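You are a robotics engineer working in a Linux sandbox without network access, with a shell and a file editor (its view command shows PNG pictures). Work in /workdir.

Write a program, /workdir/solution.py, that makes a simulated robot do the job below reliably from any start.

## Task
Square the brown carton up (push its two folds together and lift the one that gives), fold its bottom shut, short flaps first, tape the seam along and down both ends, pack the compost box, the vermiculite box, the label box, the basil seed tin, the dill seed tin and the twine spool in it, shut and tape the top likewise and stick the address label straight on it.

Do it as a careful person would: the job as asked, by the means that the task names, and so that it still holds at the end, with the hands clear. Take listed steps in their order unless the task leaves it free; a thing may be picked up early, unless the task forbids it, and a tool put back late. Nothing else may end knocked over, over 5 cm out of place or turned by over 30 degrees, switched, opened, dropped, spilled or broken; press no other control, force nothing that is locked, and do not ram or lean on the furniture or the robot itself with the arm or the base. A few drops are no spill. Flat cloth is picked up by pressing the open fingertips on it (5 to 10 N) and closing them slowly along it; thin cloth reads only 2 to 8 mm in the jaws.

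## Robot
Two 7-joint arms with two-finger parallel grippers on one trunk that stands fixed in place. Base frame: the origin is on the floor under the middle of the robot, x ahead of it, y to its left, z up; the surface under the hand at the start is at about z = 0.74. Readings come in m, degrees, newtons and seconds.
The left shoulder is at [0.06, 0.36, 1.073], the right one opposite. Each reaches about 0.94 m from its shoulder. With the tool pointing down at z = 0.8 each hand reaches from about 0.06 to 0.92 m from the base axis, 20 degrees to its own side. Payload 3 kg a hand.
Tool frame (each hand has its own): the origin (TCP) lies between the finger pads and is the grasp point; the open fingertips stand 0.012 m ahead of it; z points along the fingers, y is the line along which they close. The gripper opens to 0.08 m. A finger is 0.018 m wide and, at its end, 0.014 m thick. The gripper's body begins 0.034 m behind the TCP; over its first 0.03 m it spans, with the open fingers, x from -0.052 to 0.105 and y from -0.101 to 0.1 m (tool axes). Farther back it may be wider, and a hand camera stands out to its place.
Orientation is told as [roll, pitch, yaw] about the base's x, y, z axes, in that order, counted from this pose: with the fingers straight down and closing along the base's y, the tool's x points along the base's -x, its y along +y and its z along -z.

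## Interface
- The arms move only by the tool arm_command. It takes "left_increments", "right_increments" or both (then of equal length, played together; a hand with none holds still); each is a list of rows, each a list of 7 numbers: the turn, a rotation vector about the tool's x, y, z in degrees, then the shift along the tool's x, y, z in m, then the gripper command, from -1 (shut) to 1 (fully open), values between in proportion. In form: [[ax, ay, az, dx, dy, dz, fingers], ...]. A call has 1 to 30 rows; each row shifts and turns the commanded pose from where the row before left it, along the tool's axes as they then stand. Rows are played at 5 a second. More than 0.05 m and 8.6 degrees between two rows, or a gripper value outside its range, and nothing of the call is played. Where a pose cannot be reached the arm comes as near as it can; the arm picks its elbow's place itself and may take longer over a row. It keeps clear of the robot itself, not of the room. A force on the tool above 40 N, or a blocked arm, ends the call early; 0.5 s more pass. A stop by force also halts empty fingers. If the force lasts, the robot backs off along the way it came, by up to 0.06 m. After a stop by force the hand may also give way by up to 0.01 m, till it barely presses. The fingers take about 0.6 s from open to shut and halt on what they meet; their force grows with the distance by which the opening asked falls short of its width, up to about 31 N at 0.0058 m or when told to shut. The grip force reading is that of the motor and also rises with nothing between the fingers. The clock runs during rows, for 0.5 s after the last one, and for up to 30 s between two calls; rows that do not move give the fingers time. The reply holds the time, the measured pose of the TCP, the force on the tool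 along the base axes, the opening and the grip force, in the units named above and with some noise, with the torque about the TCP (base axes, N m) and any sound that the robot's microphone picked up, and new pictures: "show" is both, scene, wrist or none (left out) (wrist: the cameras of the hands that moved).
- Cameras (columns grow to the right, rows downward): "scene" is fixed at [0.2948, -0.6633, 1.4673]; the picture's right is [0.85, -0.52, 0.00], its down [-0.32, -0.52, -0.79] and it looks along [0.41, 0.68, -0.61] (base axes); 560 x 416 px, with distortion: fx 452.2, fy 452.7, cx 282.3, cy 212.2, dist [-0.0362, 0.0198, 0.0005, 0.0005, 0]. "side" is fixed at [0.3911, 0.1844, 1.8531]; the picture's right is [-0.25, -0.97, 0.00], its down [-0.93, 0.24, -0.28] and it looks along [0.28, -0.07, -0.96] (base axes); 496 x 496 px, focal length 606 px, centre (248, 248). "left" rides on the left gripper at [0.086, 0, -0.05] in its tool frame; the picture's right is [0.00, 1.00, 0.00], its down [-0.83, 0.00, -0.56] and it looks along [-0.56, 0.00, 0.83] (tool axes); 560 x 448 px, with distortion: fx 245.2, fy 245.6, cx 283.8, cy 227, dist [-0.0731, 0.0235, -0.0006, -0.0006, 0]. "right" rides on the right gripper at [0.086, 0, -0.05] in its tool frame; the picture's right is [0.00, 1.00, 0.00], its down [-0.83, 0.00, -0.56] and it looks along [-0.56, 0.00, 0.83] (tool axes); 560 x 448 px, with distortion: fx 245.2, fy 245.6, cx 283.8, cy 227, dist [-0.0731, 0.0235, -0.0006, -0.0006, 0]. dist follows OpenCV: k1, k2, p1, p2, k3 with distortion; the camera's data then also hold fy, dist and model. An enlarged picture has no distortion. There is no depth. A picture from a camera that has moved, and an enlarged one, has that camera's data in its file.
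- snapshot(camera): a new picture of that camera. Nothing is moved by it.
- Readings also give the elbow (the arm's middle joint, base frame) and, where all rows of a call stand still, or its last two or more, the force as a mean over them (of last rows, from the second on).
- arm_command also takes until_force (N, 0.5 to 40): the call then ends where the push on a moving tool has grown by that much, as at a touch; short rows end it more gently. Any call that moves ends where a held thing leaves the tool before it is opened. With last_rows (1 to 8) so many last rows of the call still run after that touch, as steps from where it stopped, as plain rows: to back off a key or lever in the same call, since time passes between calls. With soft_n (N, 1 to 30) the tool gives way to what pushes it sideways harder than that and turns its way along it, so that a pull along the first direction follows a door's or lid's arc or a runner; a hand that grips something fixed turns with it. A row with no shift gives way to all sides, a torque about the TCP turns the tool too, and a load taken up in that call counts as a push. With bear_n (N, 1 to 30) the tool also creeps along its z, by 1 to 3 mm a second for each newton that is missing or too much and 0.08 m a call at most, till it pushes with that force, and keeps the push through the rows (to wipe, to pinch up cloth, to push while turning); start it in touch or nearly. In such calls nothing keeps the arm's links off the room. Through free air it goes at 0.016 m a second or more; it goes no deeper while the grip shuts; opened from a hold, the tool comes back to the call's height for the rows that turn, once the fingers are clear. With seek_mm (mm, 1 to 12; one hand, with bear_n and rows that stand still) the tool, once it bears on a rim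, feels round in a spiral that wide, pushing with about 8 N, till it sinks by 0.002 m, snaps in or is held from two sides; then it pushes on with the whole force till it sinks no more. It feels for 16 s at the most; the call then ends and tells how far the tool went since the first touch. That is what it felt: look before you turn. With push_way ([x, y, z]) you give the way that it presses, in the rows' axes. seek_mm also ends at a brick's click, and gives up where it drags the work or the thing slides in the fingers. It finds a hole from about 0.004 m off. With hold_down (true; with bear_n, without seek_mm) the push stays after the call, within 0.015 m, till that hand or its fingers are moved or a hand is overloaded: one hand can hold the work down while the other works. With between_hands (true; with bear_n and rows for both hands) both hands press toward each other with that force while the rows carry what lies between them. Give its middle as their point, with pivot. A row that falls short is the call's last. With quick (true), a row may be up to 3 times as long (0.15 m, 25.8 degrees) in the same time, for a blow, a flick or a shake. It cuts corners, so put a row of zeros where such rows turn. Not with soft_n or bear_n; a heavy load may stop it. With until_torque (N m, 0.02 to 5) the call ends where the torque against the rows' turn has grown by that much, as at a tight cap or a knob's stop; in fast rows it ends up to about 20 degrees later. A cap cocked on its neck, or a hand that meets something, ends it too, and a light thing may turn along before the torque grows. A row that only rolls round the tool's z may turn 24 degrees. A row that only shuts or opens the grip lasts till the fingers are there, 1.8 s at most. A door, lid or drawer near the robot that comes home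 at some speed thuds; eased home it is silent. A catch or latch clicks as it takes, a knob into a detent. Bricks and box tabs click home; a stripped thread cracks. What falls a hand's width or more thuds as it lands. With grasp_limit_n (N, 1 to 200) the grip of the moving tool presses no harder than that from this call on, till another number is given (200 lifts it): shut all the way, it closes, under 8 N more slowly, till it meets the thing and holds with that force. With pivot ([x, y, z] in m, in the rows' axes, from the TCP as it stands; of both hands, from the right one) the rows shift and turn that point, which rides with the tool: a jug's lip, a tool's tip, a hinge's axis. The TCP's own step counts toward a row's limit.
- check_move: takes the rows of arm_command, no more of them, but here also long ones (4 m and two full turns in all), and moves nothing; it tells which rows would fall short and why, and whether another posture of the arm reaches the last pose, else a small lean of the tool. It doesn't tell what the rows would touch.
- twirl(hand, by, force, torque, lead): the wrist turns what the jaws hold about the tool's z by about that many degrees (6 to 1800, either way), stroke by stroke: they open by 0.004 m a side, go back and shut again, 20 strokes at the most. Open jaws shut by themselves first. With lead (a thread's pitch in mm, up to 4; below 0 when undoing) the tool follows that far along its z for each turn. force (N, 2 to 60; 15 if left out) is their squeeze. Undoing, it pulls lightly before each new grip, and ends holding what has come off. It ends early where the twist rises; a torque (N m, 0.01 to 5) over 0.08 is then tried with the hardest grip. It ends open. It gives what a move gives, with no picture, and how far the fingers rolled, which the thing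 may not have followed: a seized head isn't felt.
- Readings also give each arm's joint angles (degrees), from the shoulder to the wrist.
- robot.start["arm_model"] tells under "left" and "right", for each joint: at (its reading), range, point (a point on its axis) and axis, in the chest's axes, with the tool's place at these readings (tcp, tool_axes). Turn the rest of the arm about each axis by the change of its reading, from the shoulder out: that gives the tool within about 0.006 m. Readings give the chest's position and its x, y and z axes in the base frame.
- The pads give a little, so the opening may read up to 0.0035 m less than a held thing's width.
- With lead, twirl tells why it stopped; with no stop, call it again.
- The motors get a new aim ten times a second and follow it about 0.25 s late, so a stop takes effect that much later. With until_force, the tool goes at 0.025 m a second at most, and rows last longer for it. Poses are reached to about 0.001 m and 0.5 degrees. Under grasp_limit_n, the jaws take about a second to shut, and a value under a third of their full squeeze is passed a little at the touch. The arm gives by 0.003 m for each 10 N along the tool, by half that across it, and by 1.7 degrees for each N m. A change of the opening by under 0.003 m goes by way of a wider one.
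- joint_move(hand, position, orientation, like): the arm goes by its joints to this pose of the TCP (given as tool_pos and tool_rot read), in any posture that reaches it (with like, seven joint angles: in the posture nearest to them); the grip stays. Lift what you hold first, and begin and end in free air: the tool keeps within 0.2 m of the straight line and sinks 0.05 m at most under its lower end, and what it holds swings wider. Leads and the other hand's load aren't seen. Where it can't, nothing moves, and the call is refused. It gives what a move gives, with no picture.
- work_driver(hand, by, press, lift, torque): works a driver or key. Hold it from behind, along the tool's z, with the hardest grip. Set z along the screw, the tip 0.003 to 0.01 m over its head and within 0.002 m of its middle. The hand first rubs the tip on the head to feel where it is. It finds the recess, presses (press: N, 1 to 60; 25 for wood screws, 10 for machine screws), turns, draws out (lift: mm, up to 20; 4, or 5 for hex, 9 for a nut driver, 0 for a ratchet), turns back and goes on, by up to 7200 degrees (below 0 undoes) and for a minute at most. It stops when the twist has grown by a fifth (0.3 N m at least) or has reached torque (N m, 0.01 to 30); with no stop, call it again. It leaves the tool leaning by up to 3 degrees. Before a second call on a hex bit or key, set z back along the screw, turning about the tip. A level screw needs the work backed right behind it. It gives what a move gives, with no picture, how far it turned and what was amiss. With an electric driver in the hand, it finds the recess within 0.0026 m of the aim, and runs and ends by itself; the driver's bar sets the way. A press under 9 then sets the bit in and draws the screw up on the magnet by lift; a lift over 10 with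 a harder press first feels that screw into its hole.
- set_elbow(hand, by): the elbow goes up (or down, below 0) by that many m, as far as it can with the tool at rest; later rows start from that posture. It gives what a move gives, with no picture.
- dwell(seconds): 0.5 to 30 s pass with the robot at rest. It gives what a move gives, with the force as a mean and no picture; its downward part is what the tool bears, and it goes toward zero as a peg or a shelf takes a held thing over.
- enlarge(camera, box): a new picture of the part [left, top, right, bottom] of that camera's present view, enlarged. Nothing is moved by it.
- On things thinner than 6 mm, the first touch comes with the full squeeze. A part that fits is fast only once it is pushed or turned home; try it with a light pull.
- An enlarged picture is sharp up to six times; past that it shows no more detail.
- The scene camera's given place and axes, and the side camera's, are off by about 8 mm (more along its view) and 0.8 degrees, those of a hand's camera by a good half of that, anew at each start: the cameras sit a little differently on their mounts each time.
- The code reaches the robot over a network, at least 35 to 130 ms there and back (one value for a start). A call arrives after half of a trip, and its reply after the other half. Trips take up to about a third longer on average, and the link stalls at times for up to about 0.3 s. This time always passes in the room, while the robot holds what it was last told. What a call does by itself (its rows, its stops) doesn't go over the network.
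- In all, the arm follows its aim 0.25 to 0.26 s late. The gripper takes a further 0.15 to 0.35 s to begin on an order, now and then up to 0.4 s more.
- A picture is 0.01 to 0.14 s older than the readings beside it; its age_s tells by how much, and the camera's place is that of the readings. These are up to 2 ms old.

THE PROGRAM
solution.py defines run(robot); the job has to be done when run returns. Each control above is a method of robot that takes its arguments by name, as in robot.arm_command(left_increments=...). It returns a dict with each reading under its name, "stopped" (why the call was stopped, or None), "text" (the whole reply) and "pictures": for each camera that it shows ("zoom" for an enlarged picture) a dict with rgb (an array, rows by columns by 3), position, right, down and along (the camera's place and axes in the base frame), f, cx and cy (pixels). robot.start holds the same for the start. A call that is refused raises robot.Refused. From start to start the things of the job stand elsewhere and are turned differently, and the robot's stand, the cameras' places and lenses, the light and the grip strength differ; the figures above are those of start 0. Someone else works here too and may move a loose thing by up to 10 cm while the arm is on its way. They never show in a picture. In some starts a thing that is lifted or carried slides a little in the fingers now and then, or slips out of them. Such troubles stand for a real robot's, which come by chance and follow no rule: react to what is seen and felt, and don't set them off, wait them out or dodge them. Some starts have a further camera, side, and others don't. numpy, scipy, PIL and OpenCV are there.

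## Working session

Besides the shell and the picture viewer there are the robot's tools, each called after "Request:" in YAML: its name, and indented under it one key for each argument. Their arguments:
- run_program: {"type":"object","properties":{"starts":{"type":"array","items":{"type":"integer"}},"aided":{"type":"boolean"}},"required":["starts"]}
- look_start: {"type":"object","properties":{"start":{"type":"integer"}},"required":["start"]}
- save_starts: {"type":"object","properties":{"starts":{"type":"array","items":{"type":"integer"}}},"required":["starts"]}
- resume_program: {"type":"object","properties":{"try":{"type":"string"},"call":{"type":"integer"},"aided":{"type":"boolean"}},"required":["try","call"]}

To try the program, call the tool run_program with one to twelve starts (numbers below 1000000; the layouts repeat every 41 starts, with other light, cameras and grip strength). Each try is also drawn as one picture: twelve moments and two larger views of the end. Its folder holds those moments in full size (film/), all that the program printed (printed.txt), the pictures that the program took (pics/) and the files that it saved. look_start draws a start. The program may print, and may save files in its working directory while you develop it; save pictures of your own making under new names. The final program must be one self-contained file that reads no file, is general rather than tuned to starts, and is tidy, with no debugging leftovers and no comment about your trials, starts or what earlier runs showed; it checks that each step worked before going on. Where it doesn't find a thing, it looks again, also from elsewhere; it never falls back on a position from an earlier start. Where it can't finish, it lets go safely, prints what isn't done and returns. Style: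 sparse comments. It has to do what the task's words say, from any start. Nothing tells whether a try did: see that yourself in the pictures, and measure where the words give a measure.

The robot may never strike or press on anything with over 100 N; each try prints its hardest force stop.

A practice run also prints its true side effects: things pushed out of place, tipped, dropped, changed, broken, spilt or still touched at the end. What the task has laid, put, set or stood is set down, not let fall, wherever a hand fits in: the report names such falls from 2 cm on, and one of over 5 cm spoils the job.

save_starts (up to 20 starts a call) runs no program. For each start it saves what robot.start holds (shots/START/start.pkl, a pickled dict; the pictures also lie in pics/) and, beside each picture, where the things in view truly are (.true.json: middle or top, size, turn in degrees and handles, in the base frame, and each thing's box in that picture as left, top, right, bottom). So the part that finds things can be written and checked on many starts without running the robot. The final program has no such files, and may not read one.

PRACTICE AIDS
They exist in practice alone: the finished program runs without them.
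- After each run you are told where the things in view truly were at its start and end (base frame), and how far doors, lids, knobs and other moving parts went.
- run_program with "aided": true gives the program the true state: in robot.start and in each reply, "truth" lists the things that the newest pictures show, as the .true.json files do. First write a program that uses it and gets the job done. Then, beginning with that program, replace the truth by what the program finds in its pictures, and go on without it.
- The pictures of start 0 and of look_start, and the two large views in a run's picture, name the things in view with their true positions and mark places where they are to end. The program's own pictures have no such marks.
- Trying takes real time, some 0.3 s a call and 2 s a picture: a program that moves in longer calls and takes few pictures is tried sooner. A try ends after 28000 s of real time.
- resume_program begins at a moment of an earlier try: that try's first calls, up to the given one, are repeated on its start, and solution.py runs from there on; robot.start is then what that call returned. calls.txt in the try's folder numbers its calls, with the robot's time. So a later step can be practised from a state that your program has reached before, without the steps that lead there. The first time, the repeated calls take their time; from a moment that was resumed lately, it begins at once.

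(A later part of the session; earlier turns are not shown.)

```bash
cd /workdir && cat src/e_plan.py src/z_dev.py; sed -n 1,330p src/f_job.py
```

```text
# ---------------------------------------------------------------- finding room

# Where both arms work well on the standing carton, and the table space that they need there and for squaring.
STANDS = [vec(x, y, -55) for x, y in ((0.46, -0.035), (0.43, -0.03), (0.40, -0.02))]
STAND_ZONE = vec((-0.21, -0.19, 0), (0.285, -0.19, 0), (0.285, 0.1, 0), (0.23, 0.16, 0), (-0.21, 0.16, 0))
SQUARE_ZONE = vec(*[(x, k * y, 0) for x, y in ((-0.335, 0.04), (-0.25, 0.128), (0.22, 0.128), (0.3, 0.04)) for k in (1, -1)])
PEEL_ZONE = block(-0.225, -0.125, -0.032, 0.032, 0, 0)

Grasp = namedtuple('Grasp', 'spot bearing pitch width opening')
GUN_GRIP, GUN_PITCH = 0.18, 25
GUN_AXES = vec((-cos(GUN_PITCH), 0, -sin(GUN_PITCH)), (0, -1, 0), (-sin(GUN_PITCH), 0, cos(GUN_PITCH)))
GUN_GRASP = Grasp(vec(GUN_GRIP - TIP * sin(GUN_PITCH), -0.034, 0.032 - TIP * cos(GUN_PITCH)) - GUN_MIDDLE,
                  180, GUN_PITCH, 0.023, 0.06)


def facing(d):
    """Gives each hand the one of the two opposite directions that lies on its side."""
    d = d if d[1] + 0.3 * d[0] > 0 else -d
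    return {'left': d, 'right': -d}


def apart(a, b):
    """The gap between two convex polygons, below zero if they overlap."""
    return -min(depths(a, b).max(0).min(), depths(b, a).max(0).min())


def hand_points(gap):
    fingers = [(x, k * (gap / 2 + y * thick), z) for x in (-0.009, 0, 0.009) for k in (1, -1) for y in (0, 1)
               for z, thick in ((TIP, 0.014), (0, 0.018), (-0.011, 0.022), (-0.022, 0.026))]
    body = [(k * x, y, z) for y in np.linspace(-0.102, 0.102, 15) for k in (1, -1)
            for x, z in ((0.02, -0.034), (0.03, -0.06), (0.03, -0.105))]
    camera = [(x, y, z) for y in (-0.016, 0, 0.016) for x, z in
              ((-0.052, -0.042), (-0.052, -0.078), (0.05, -0.05), (0.075, -0.04), (0.097, -0.048), (0.109, -0.067))]
    wrist = [(r * cos(a), r * sin(a), z) for a in range(0, 360, 30) for r, z in ((0.06, -0.13), (0.08, -0.19), (0.11, -0.23))]
    return np.array(fingers + body + camera + wrist)


def walls(things):
    return [ConvexHull(placed(body, t.pose)).equations for t in things for body in t.bodies()]


def room(pose, obstacles):
    points = pose[0] + hand_points(pose[2]) @ pose[1].T
    gaps = [(points @ planes[:, :3].T + planes[:, 3]).max(1).min() for planes in obstacles]
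    return min(gaps + [4 * (points[:, 2].min() - TABLE)])


def hand_pose(place, grasp):
    d = heading(place[2] + grasp.bearing)
    R = frame(-Z * cos(grasp.pitch) + d * sin(grasp.pitch), d)
    return placed(grasp.spot, place) - TIP * R[:, 2], R, grasp.opening


def good_grasps(good, packing):
    """For packing, a box is taken aslant near one end, so that it reaches down to the carton's floor."""
    length, width, height = good.size
    ways = [(b, width) for b in (range(0, 360, 30) if good.period == 0 else (0, 180))]
    if not packing and good.period and length < 0.072:
        ways += [(90, length), (270, length)]
    holds = [good.hold] if packing else [(0, pitch, min(0.02, height - 0.009)) for pitch in (0, 14, 28)]
    return [Grasp((height - depth) * Z - back * heading(b), b, pitch, w, min(OPEN, w + slack))
            for b, w in ways for back, pitch, depth in holds for slack in (0.022, 0.013)]


def good_touches(good):
    return [Grasp(good.size[2] * Z, b, pitch, 0.002, 0.002) for b in range(0, 360, 30) for pitch in (0, 14, 28)]


def best_grasp(place, grasps, obstacles, hands=HANDS, least=6):
    best = (-np.inf, None)
    for grasp in grasps:
        pose = hand_pose(place, grasp)
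        free = min(room(pose, obstacles), room(shifted(pose, 0.06 * Z), obstacles))
        for hand in hands if free > 0.004 else ():
            (q, margin), (_, above) = (natural(hand, pose[0] + up * Z, pose[1]) for up in (0, 0.07))
            if min(margin, above) > least:
                score = (min(margin, above, 24) / 12 + min(free, 0.016) / 0.008 + 20 * (grasp.opening - grasp.width)
                         - grasp.pitch / 50 - abs(q[6] + 60) / 300 - abs(q[4]) / 100
                         - 2 * dist(pose[0][:2], SHOULDER[hand][:2]))
                best = max(best, (score, (hand, grasp)), key=lambda b: b[0])
    return best[1]


def flat_touches(pose):
    left = 0 if facing(heading(pose[2]))['left'] @ heading(pose[2]) > 0 else 180
    return {h: Grasp(0.12 * heading(b) + 0.0115 * Z, b, 0, 0.06, 0.06) for h, b in zip(HANDS, (left, 180 - left))}


def moved(thing, pose, shift=0.012, spin=8):
    return dist(thing.pose[:2], pose[:2]) > shift or thing.period > 0 and abs(wrap(thing.pose[2] - pose[2])) > spin


def drag_path(start, goal, lag):
    spin = wrap(goal[2] - start[2])
    return [vec(*(start[:2] + (goal[:2] - start[:2]) * t), start[2] + spin * t ** lag) for t in np.linspace(0, 1, 13)]


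def plan_work(flat, loose, stuck, fixed, table):
    """Picks the places for squaring and for standing the carton that have the fewest things in the way."""
    loose, stuck, fixed = ([t.footprint() for t in things] for things in (loose, stuck, fixed))

    def stuck_in(zones):
        return sum(min(apart(zone, shape) for zone in zones) < 0.015 for shape in stuck)

    def cost(zones):
        gaps = [min(apart(zone, shape) for zone in zones) for shape in fixed + loose]
        return (sum(300 * max(0, 0.015 - gap) for gap in gaps[:len(fixed)])
                + sum(gap < 0.015 for gap in gaps[len(fixed):]))

    stand = min(STANDS, key=lambda s: (STANDS[0][0] - s[0]) * 50 + cost([ground(STAND_ZONE, s)]))
    outline, plans = flat.parts[1], []
    for x, y, yaw, flip, lag in itertools.product((0.42, 0.47, 0.52), (-0.07, -0.02, 0.03), (-60, -75, -90), (0, 180), (0.6, 1, 2)):
        goal = vec(x, y, yaw + flip)
        spin = abs(wrap(goal[2] - flat.pose[2]))
        left_end = heading(flat.pose[2] + flat_touches(goal)['left'].bearing)
        if spin < 105 and left_end[1] > -0.1 and depth_in(table, flat.footprint(goal)).min() > 0:
            path = drag_path(flat.pose, goal, lag)
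            swept, needed = [ground(outline, p) for p in path[2::2]], [ground(SQUARE_ZONE, goal), ground(STAND_ZONE, stand)]
            effort = spin / 200 + dist(goal[:2], stand[:2]) * 3 + abs(lag - 1) / 20
            plans.append((cost(swept + needed) + 5 * stuck_in(swept) + effort, goal, lag, swept, needed))
    if not plans:
        raise Failed('there is no room to square the carton')
    return (stand, *min(plans, key=lambda p: p[0])[1:])


# ==== development harness (not part of the final program)
import pickle, traceback, time as _time, os
_log = open('log.txt', 'w')
def log(*a):
    print(*[np.round(x, 4).tolist() if isinstance(x, np.ndarray) else round(float(x), 4) if isinstance(x, float) else x for x in a], file=_log, flush=True)
class Spy:
    def __init__(s, r, n): s.r = r; s.n = n; s.start = r.start; s.Refused = r.Refused; s.T = {}; s.note(r.start); s.pics = []; s.last = r.start
    def note(s, out):
        for x in out.get('truth') or []: s.T[x['name']] = dict(x, n=s.n)
    def __getattr__(s, k):
        def call(**kw):
            fr = [f for f in traceback.extract_stack()[:-1] if f.filename == __file__ or f.filename.endswith('solution.py')]
            where = '>'.join(f'{f.name}:{f.lineno}' for f in fr if f.name not in ('run', 'call', 'go', 'move', 'shift', 'fly', 'view', 'look', '<listcomp>', 'wrapped'))[-70:]
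            try: out = getattr(s.r, k)(**kw)
            except s.r.Refused as e:
                log('   REFUSED', where, k, str(e)[:160]); raise
            s.n += 1; s.note(out)
            extra = [x for x in out['text'].split('\n') if not any(x.startswith(p) for p in ('t:', 'left_', 'right_', 'stops so far', 'chest', 'right joints', 'left joints'))]
            if k == 'snapshot':
                s.pics.append((s.n, kw['camera'], out['pictures'][kw['camera']], out.get('truth'), s.last.get(kw['camera'] + '_finger_gap')))
                log(s.n, where, 'PIC', kw['camera']); return out
            s.last = out
            hs = [h for h in HANDS if h + '_increments' in kw or kw.get('hand') == h] or HANDS
            log(s.n, out['t'], where, *[f"|{h[0]} {np.round(out[h + '_tool_pos'], 3).tolist()} F{out[h + '_contact_force']} g{out[h + '_finger_gap']:.3f} q{np.round(out[h + '_joint angles']).astype(int).tolist()}".replace(', ', ',') for h in hs], *(['\n      !', str(extra)[:260]] if extra else []))
            return out
        return call
def true_pose(th, T):
    n = {'flat carton': 'brown carton', 'tape gun': 'red tape gun', 'carton': 'brown carton'}.get(th.name, th.name)
    if n not in T or th.pose is None: return ''
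    x = T[n]; c = np.array(x['centre'][:2]); y = x['yaw']
    if th.name == 'flat carton': c = c + .075 * heading(y)[:2]
    if th.name == 'carton' and th.middle != HALF_WIDTH:
        w = heading(y + 90)[:2]; c = c + .07675 * w * np.sign((th.pose[:2] - c) @ w)
    if n == 'red tape gun': y += 180
    if n == 'address label': y += 90
    fl = ' '.join(sorted(''.join(w[0] for w in k.split()[2:]) + f"={v['now']:.0f}" for k, v in T.items() if 'now' in v and th.name == 'carton' and v['n'] >= x['n'] - 1))
    return f"err(mm,deg) {np.round((th.pose[:2] - c) * 1e3, 1).tolist()} {wrap(th.pose[2] - y, 180):.1f} tilt {x.get('tilt')} age {SPY.n - x['n']} {fl}"
def _wrap(fn):
    def wrapped(thing, views, *a, **k):
        ok = fn(thing, views, *a, **k)
        log('   ', fn.__name__, thing.name, ok, thing.pose if thing.pose is not None else None, np.array(agreement(thing, views)).round(2) if thing.pose is not None else '', true_pose(thing, SPY.T))
        SPY.fits.append((SPY.n, len(views), thing.name, ok, thing.pose, getattr(thing, 'middle', None)))
        return ok
    return wrapped
follow, find = _wrap(follow), _wrap(find)
_hub = hub_slip
def hub_slip(view):
    out = _hub(view); log('    hub', out.round(1), {k: v for k, v in SPY.T.get('red tape gun', {}).items() if k in ('tilt', 'yaw')}); return out
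_shows = Job.tape_shows
def _ts(job):
    ok = _shows(job); log('    tape shows', ok, np.round(job.shown, 2)); return ok
Job.tape_shows = _ts
_print = print
def print(*a, **k):
    if 'file' not in k: log('  >>>', *a)
    _print(*a, **k)
def run(robot):
    global SPY
    k0, state = 0, None
    if RESUME:
        n0, k0, state = pickle.load(open(RESUME, 'rb'))
    SPY = Spy(robot, n0 if RESUME else 0); SPY.__dict__['fits'] = []
    job = Job(SPY)
    if state:
        arms = state.pop('arms'); job.arms.__dict__.update(arms)
        for t in [job.flat, job.gun, job.label, job.leaflet, job.carton] + job.goods: t.__dict__.update(state['things'][t.name])
        job.__dict__.update(state['job']); job.packed = [g for g in job.goods if g.name in state['packed']]
        job.homes = {t: state['homes'][t.name] for t in [job.gun, job.label, job.leaflet] + job.goods if t.name in state['homes']}
    try:
        for k, (name, step) in enumerate(job.steps()):
            if k < k0: continue
            things = [job.flat, job.gun, job.label, job.leaflet, job.carton] + job.goods
            pickle.dump((SPY.n, k, dict(arms={a: v for a, v in job.arms.__dict__.items() if a not in ('robot', 'last')},
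                things={t.name: {a: v for a, v in t.__dict__.items() if a in ('pose', 'middle', 'bottom', 'face', 'size', 'parts', 'hold')} for t in things}, packed=[g.name for g in job.packed], homes={t.name: p for t, p in job.homes.items()},
                job={a: v for a, v in job.__dict__.items() if a not in ('arms', 'flat', 'gun', 'label', 'leaflet', 'carton', 'goods', 'packed', 'homes', 'views')})), open(f'state{k}.pkl', 'wb'))
            if k > LAST: break
            log('=====', k, name, 'call', SPY.n); t0 = _time.process_time()
            job.attempt(step) if hasattr(job, 'attempt') else step()
            log('      cpu', round(_time.process_time() - t0, 1))
            if k == 0: pickle.dump(({t.name: t.pose for t in job.others()}, job.table), open('layout.pkl', 'wb'))
            if k == 0: log('   mounts', *[m * 1e3 for m in job.arms.mount.values()], *[f'\n      {t.name} {np.round(t.pose, 3).tolist()} {true_pose(t, SPY.T)}' for t in job.others()])
    except Exception as e:
        log('FAILED', traceback.format_exc()[-700:]); print('FAILED', name, repr(e))
        try:
            for h in HANDS: SPY.snapshot(camera=h)
        except Exception: pass
    pickle.dump((SPY.pics, SPY.fits, job.arms.mount), open('pics.pkl', 'wb'))


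# ---------------------------------------------------------------- hand poses at the carton

def on_flap(hinge, out, angle, radius, lean, inside=False):
    """Fingertips on a flap's outer or inner face, so far from its hinge."""
    R = leaning(out, lean)
    along = cos(angle) * Z - sin(angle) * out
    normal = (-1 if inside else 1) * (sin(angle) * Z + cos(angle) * out)
    if inside == (angle > -lean) and angle != -lean:
        edge = hinge + FLAP * along + (FLAP - radius) * R[:, 2]
        return outer_tip_at(edge, R, 0.03) if inside else inner_tip_at(edge + CARD * normal, R, 0.03)
    clear = 0.009 * abs(R[:, 0] @ normal) + (0 if inside else CARD)
    return hinge + radius * along + clear * normal - TIP * R[:, 2], R, 0.03


def folding(hinge, out, angle, radius, lean):
    return on_flap(hinge, out, angle, np.interp(angle, (-40, 0, 80), (0.056, 0.052, radius)),
                   np.interp(angle, (0, 60), (0, lean)))


def steps(start, end, by):
    return [*np.arange(start, end, by), end]


def gun_pose(roller, along, tilt):
    """The hand's pose with the roller at a point and the handle tilted from upright toward along."""
    handle, roll = sin(tilt) * along + cos(tilt) * Z, sin(tilt) * Z - cos(tilt) * along
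    R = frame(np.cross(handle, roll) * cos(GUN_PITCH) - handle * sin(GUN_PITCH), -handle)
    return roller + GUN_GRIP * handle + 0.034 * roll, R


def seating(slip):
    """The gun's turn and shift in the tool frame, from its nod and sway (degrees) and its slide (mm) in the jaws."""
    return Rotation.from_rotvec(np.radians(slip[:2]) @ GUN_AXES[1:]).as_matrix(), slip[2] / 1000 * GUN_AXES[0]


def hub_slip(view):
    """How the held gun lies in the jaws, by the outline of its red hub; nan if that does not show."""
    red = view.tone[..., 0] + view.tone[..., 1]
    mask = cv2.morphologyEx((red > 0.7 * np.percentile(red[:250, :330], 75)).astype(np.uint8), cv2.MORPH_OPEN, np.ones((7, 7)))
    outlines = cv2.findContours(mask, cv2.RETR_EXTERNAL, cv2.CHAIN_APPROX_NONE)[0]
    outline = max(outlines, key=cv2.contourArea, default=np.zeros((0, 1, 2), int))[::4]
    outline = outline[view.clear[outline[:, 0, 1], outline[:, 0, 0]] > 0]
    if len(outline) < 40:
        return np.full(3, np.nan)
    flat = cv2.undistortPoints((outline - view.middle) / view.focal, np.eye(3), vec(*view.lens))[:, 0]
    rays = np.c_[flat, np.ones(len(flat))] @ CAMERA_AXES.T

    def misses(slip):
        Q, shift = seating(slip)
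        centre, normal = Q @ (vec(0.1036 - GUN_GRIP, 0.026, -0.021) @ GUN_AXES + shift) - CAMERA, Q @ GUN_AXES[2]
        return 1000 * (np.linalg.norm(rays * (centre @ normal / (rays @ normal))[:, None] - centre, axis=1) - 0.036)

    found = least_squares(misses, np.zeros(3), loss='cauchy')
    return found.x if np.median(np.abs(found.fun)) < 1 else np.full(3, np.nan)


def pinching(tip, toward, dip):
    R = frame(toward * cos(dip) - Z * sin(dip), np.cross(toward, Z))
    return tip - TIP * R[:, 2], R


# ---------------------------------------------------------------- the job

SURVEYS = [[((0.36, 0.25, 1.17), (0.62, 0.25), (0, 1)), ((0.5, 0.4, 1.17), (0.68, 0.22), (1, 1)),
            ((0.66, 0.46, 1.17), (0.62, 0.16), (1, 0)), ((0.72, 0.24, 1.17), (0.5, 0.2), (0, -1)),
            ((0.5, 0.24, 1.15), (0.46, 0.2), (1, -1))],
           [((0.4, 0.2, 1.16), (0.45, 0.42), (-1, 1)), ((0.6, 0.38, 1.16), (0.85, 0.4), (0, 1)),
            ((0.62, 0.22, 1.17), (0.8, 0.1), (1, 1)), ((0.36, 0.3, 1.17), (0.38, 0.12), (1, 0))]]
RETRIES = 3
TAIL = 0.048


class Job:
    def __init__(self, robot):
        self.arms = Arms(robot)
        self.flat, self.gun, self.label, self.leaflet, self.goods = make_things()
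        self.carton = Carton()
        self.bare = dict.fromkeys(HANDS)
        self.table = self.stand = self.front = self.held = None
        self.zones, self.packed, self.views, self.homes = [], [], [], {}
        self.slip = self.first_slip = np.zeros(3)
        self.holding = None

    # ------------------------------------------------------------ looking

    def view(self, hand):
        picture = self.arms.robot.snapshot(camera=hand)['pictures'][hand]
        view = View(picture, self.arms.mount[hand], self.arms.gap(hand), self.bare[hand])
        self.bare[hand] = view.bare
        return view

    def look(self, goals):
        self.arms.travel(goals, self.height(), hold=1)
        return [self.view(h) for h in goals]

    def height(self):
        """The height at which the fingers clear all but the leaflet."""
        if self.carton.pose is None:
            return 0.92
        return max(1.0, placed(np.vstack(self.carton.bodies()), self.carton.pose)[:, 2].max() + 0.085)

    def rest(self, *hands):
        goals = {h: (vec(0.4, 0.4 * SIDE[h], 1.08), leaning(SIDE[h] * Y, 0)) for h in hands}
        self.arms.travel({h: g for h, g in goals.items()}, self.height())
        for hand in hands:
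            self.arms.untwist(hand)

    def free_hands(self):
        return ['right'] if self.holding else HANDS

    def make_way(self, hand):
        if OTHER[hand] in self.free_hands() and self.arms.place(OTHER[hand])[1] * SIDE[hand] > -0.35:
            self.rest(OTHER[hand])

    def scan(self, poses):
        views = []
        for eye, target, right in poses:
            views += self.look({h: (*looking(vec(*eye) * (1, m, 1), vec(target[0], m * target[1], TABLE),
                                             vec(m * right[0], right[1], 0)), OPEN)
                                for h, m in SIDE.items() if h in self.free_hands()})
        return views

    def box(self):
        return self.flat if self.carton.pose is None else self.carton

    def others(self, thing=None):
        things = [self.box(), self.gun, self.label, self.leaflet] + [g for g in self.goods if g not in self.packed]
        return [t for t in things if t is not thing and t.pose is not None]

    def survey(self):
        """Finds all things, and with them how the cameras sit on the hands."""
        things = [self.flat, self.gun, self.label, self.leaflet] + self.goods
        arms, flat, mounts, views = self.arms, self.flat, list(self.arms.mount.values()), []
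        arms.go({h: [(level(p, max(1.12, p[2])), R)] for h, (p, R) in arms.aim.items()})
        for poses in SURVEYS:
            views += self.scan(poses)
            bare = bare_cells(views)
            self.table = bare[hull(bare), :2]
            for thing in things:
                if thing.pose is None and find(thing, views, self.table, taken=self.others(), tolerance=5):
                    if thing is flat:
                        fit([flat], views, (10, 5), mounts)
            fit([t for t in self.others() if t is not self.leaflet], views, (6, 4, 3), mounts)
            missing = [t.name for t in things if t.pose is None]
            if not missing:
                break
        else:
            raise Failed('not found: ' + ', '.join(missing))
        before = flat.pose
        close = self.look({h: (flat.centre(0.14) + 0.13 * m * Y, leaning(m * Y, 0)) for h, m in SIDE.items()})
        fit([flat], close, (14, 10, 6))
        if agreement(flat, close, 8)[0] > 0.7 and not moved(flat, before):
            flat.pose = before
            fit([t for t in things if t is not self.leaflet], views + close, (10, 6, 4, 3), mounts)
        else:
            self.locate(flat, 'left')
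        for hand in HANDS:
            arms.resync(hand)

    def overhead(self, hand, place, height):
        out = level(place - SHOULDER[hand], 0)
        eye = level(SHOULDER[hand] + unit(out) * np.clip(dist(out) - 0.1, 0.3, 0.58), height)
        return (*looking(eye, level(place, TABLE), np.cross(Z, out)), OPEN)

    def locate(self, thing, hand, views=None):
        """Finds a thing again: in the given pictures, else from above its last place, else from all round."""
        def spot(views, near):
            return (follow(thing, views) and (near is not None or not thing.sided)
                    or find(thing, views, self.table, near, self.others(thing)))

        if views and spot(views, thing.pose):
            return
        self.make_way(hand)
        if spot(self.look({hand: self.overhead(hand, thing.centre(), 1.16)}), thing.pose):
            return
        if not any(spot(self.scan(poses), None) for poses in SURVEYS):
            raise Failed(f'the {thing.name} is not to be found')

    def measure(self):
        """Looks at the carton from both sides; returns its middle, its axis and its cross axis."""
        carton, middle = self.carton, self.frame()[0]
        views = self.look({h: (*looking(level(middle + 0.29 * SIDE[h] * Y, max(1.14, middle[2] + 0.33)),
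                                        middle + 0.05 * Z, SIDE[h] * X), OPEN) for h in self.free_hands()})
        expected = carton.pose
        for long in (expected[6:], -73, -35, 0, 25, 50, 90):
            carton.pose = np.r_[expected[:6], np.zeros(2) + long]
            if follow(carton, views) or find(carton, views, self.table, expected, self.others(carton), 2.5):
                break
        else:
            carton.pose = expected
            raise Failed('the carton is not as it should be')
        self.views = views
        if carton.middle != HALF_WIDTH and dist(carton.pose[:2], self.stand[:2]) + abs(carton.pose[2] - self.stand[2]) / 400 > 0.04:
            self.tumble(0, carton.middle, (0, 0.02))
            self.measure()
        return self.frame()

    # ------------------------------------------------------------ handling things

    def choose(self, thing, place=None, packing=False, hands=None, least=6):
        """The best hand and grasp for a thing at a place, or None; for packing, with the open carton standing by."""
        grasps = [GUN_GRASP] if thing is self.gun else good_grasps(thing, packing)
        others = self.others(thing)
        if packing and self.box() is self.flat:
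            others[0] = Carton()
            others[0].expect(self.stand, self.stand[2], HALF_HEIGHT, 0, -80)
        return best_grasp(thing.pose if place is None else place, grasps, walls(others), hands or self.free_hands(), least)

    def approach(self, thing, touches, above):
        """Brings the hands over a thing and looks; False if it is no longer where that was planned for."""
        planned = thing.pose
        goals = {h: shifted(hand_pose(planned, t), (above - t.spot[2]) * Z) for h, t in touches.items()}
        self.locate(thing, next(iter(touches)), self.look(goals))
        if moved(thing, planned):
            return False
        if not all(self.arms.arrived(h, goal) for h, goal in goals.items()):
            self.arms.travel(goals, self.height())
        return True

    def take(self, thing, hand, grasp):
        arms = self.arms
        self.make_way(hand)
        above = 0.1 if thing is self.gun else 0.07
        if not self.approach(thing, {hand: grasp}, above):
            return False
        pose = hand_pose(thing.pose, grasp)
        arms.move(hand, shifted(pose, (above - 0.015 - grasp.spot[2]) * Z))
        if not arms.move(hand, pose, until_force=6):
            arms.grip(hand, SHUT)
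            if -0.007 < arms.gap(hand) - grasp.width < 0.003:
                self.homes.setdefault(thing, thing.pose)
                self.held, self.slip = (thing, hand, grasp), np.zeros(3)
                if thing is self.gun:
                    self.first_slip = hub_slip(self.view(hand))
                arms.shift(hand, 0.02 * Z, 0.07 * Z, step=0.025, hold=1)
                self.check_hold()
                return True
            arms.grip(hand, grasp.opening)
        arms.shift(hand, 0.07 * Z, step=0.025)
        return False

    def gripping(self):
        _, hand, grasp = self.held
        return self.arms.opening[hand] == SHUT and self.arms.gap(hand) > grasp.width - 0.009

    def check_hold(self):
        if not self.gripping():
            raise Failed(f'the {self.held[0].name} slipped out of the fingers')

    def check_seat(self):
        """Notes how the gun has turned and slid in the jaws since it was gripped."""
        self.check_hold()
        slip = hub_slip(self.view(self.held[1])) - np.nan_to_num(self.first_slip)
        if np.isfinite(slip).all():
            self.slip = slip

    def seated(self, pose):
        Q, shift = seating(self.slip)
        return pose[0] - pose[1] @ shift, pose[1] @ Q.T

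    def set_down(self, place):
        arms, (thing, hand, grasp) = self.arms, self.held
        down = self.seated(hand_pose(place, grasp))
        if thing is self.gun and arms.axes(hand)[2, 2] > -0.7:
            middle, u, _ = self.frame()
            arms.steer(hand, [gun_pose(middle + 0.21 * u + 0.16 * Z, -u, -10), shifted(down, 0.28 * Z)], [down], 0)
        arms.travel({hand: shifted(down, 0.06 * Z)}, self.height())
        if thing is self.gun:
            self.check_seat()
            down = self.seated(hand_pose(place, grasp))
        arms.move(hand, shifted(down, 0.025 * Z), step=0.02, hold=1)
        if arms.touch(hand, down, -0.006 * Z, 4) < -0.018:
            raise Failed(f'something is in the way of the {thing.name}')
        self.check_hold()
        arms.grip(hand, grasp.opening, 3)
        thing.pose, self.held = place, None
        arms.shift(hand, 0.02 * Z, 0.07 * Z, hold=1)
        self.locate(thing, hand, [self.view(hand)])

    def free_place(self, thing, near, zones, spacing, suits, spins=(0,)):
        """The pose nearest to the given one that keeps off the zones and other things, and suits."""
        shapes = [t.footprint() for t in self.others(thing)]
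        inset = min(0.045, depth_in(self.table, thing.footprint(self.homes.get(thing))).min() - 0.001)
        offsets = np.vstack([grid(-0.45, 0.45, -0.54, 0.54, spin, 0.015).reshape(-1, 3) for spin in spins])
        places = near + offsets[np.argsort(np.hypot(*offsets.T[:2]) + np.abs(offsets[:, 2]) / 600)]
        inside = (depth_in(self.table, places) > 0.01) & (np.max([depth_in(s, places) for s in zones + shapes], 0) < 0)
        for place in places[inside]:
            shape = thing.footprint(place)
            if (all(apart(shape, zone) > 0.02 for zone in zones) and all(apart(shape, s) > spacing for s in shapes)
                    and depth_in(self.table, shape).min() > inset and suits(place)):
                return place
        raise Failed(f'there is no free place for the {thing.name}')

    def place_aside(self, thing, hand, grasp, near, spacing=0.03):
        obstacles = walls(self.others(thing))

        def suits(place):
            return (best_grasp(place, [grasp], obstacles, [hand], 6 if dist(place, self.homes[thing]) < 0.04 else 14)
                    and (self.choose(thing, place, hands=['right']) if thing is self.gun
                         else self.choose(thing, place, True, HANDS, 14)))

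        return self.free_place(thing, near, self.zones, spacing, suits, range(-90, 91, 15) if thing.period else (0,))

    def put_aside(self, thing):
        choice = self.choose(thing)
        if choice is None:
            self.draw_out(thing)
        elif self.take(thing, *choice):
            self.set_down(self.place_aside(thing, *choice, thing.pose))

    def drag(self, thing, touches, path):
        """Slides a thing along a path under the fingertips."""
        arms, sink = self.arms, {}
        arms.go({h: [shifted(hand_pose(thing.pose, t), 0.012 * Z)] for h, t in touches.items()})
        for hand, touch in touches.items():
            pose = hand_pose(thing.pose, touch)
            arms.touch(hand, pose, -0.01 * Z, 4, 0.02)
            sink[hand] = (arms.place(hand) - pose[0]) * Z - 0.0025 * Z
        arms.go({h: [shifted(hand_pose(p, t), sink[h]) for p in path] for h, t in touches.items()}, step=0.02, sweep=5)
        arms.go({h: arms.by(h, 0.02 * Z, (0.11 if thing is self.flat else 0.06) * Z) for h in touches}, hold=1)
        thing.pose = path[-1]
        self.locate(thing, next(iter(touches)), [self.view(h) for h in touches])

    def draw_out(self, thing):
        """Slides a good that no hand can grip where it lies to where one can."""
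        others = self.others(thing)
        choice = thing is not self.gun and best_grasp(thing.pose, good_touches(thing), walls(others))
        if not choice:
```

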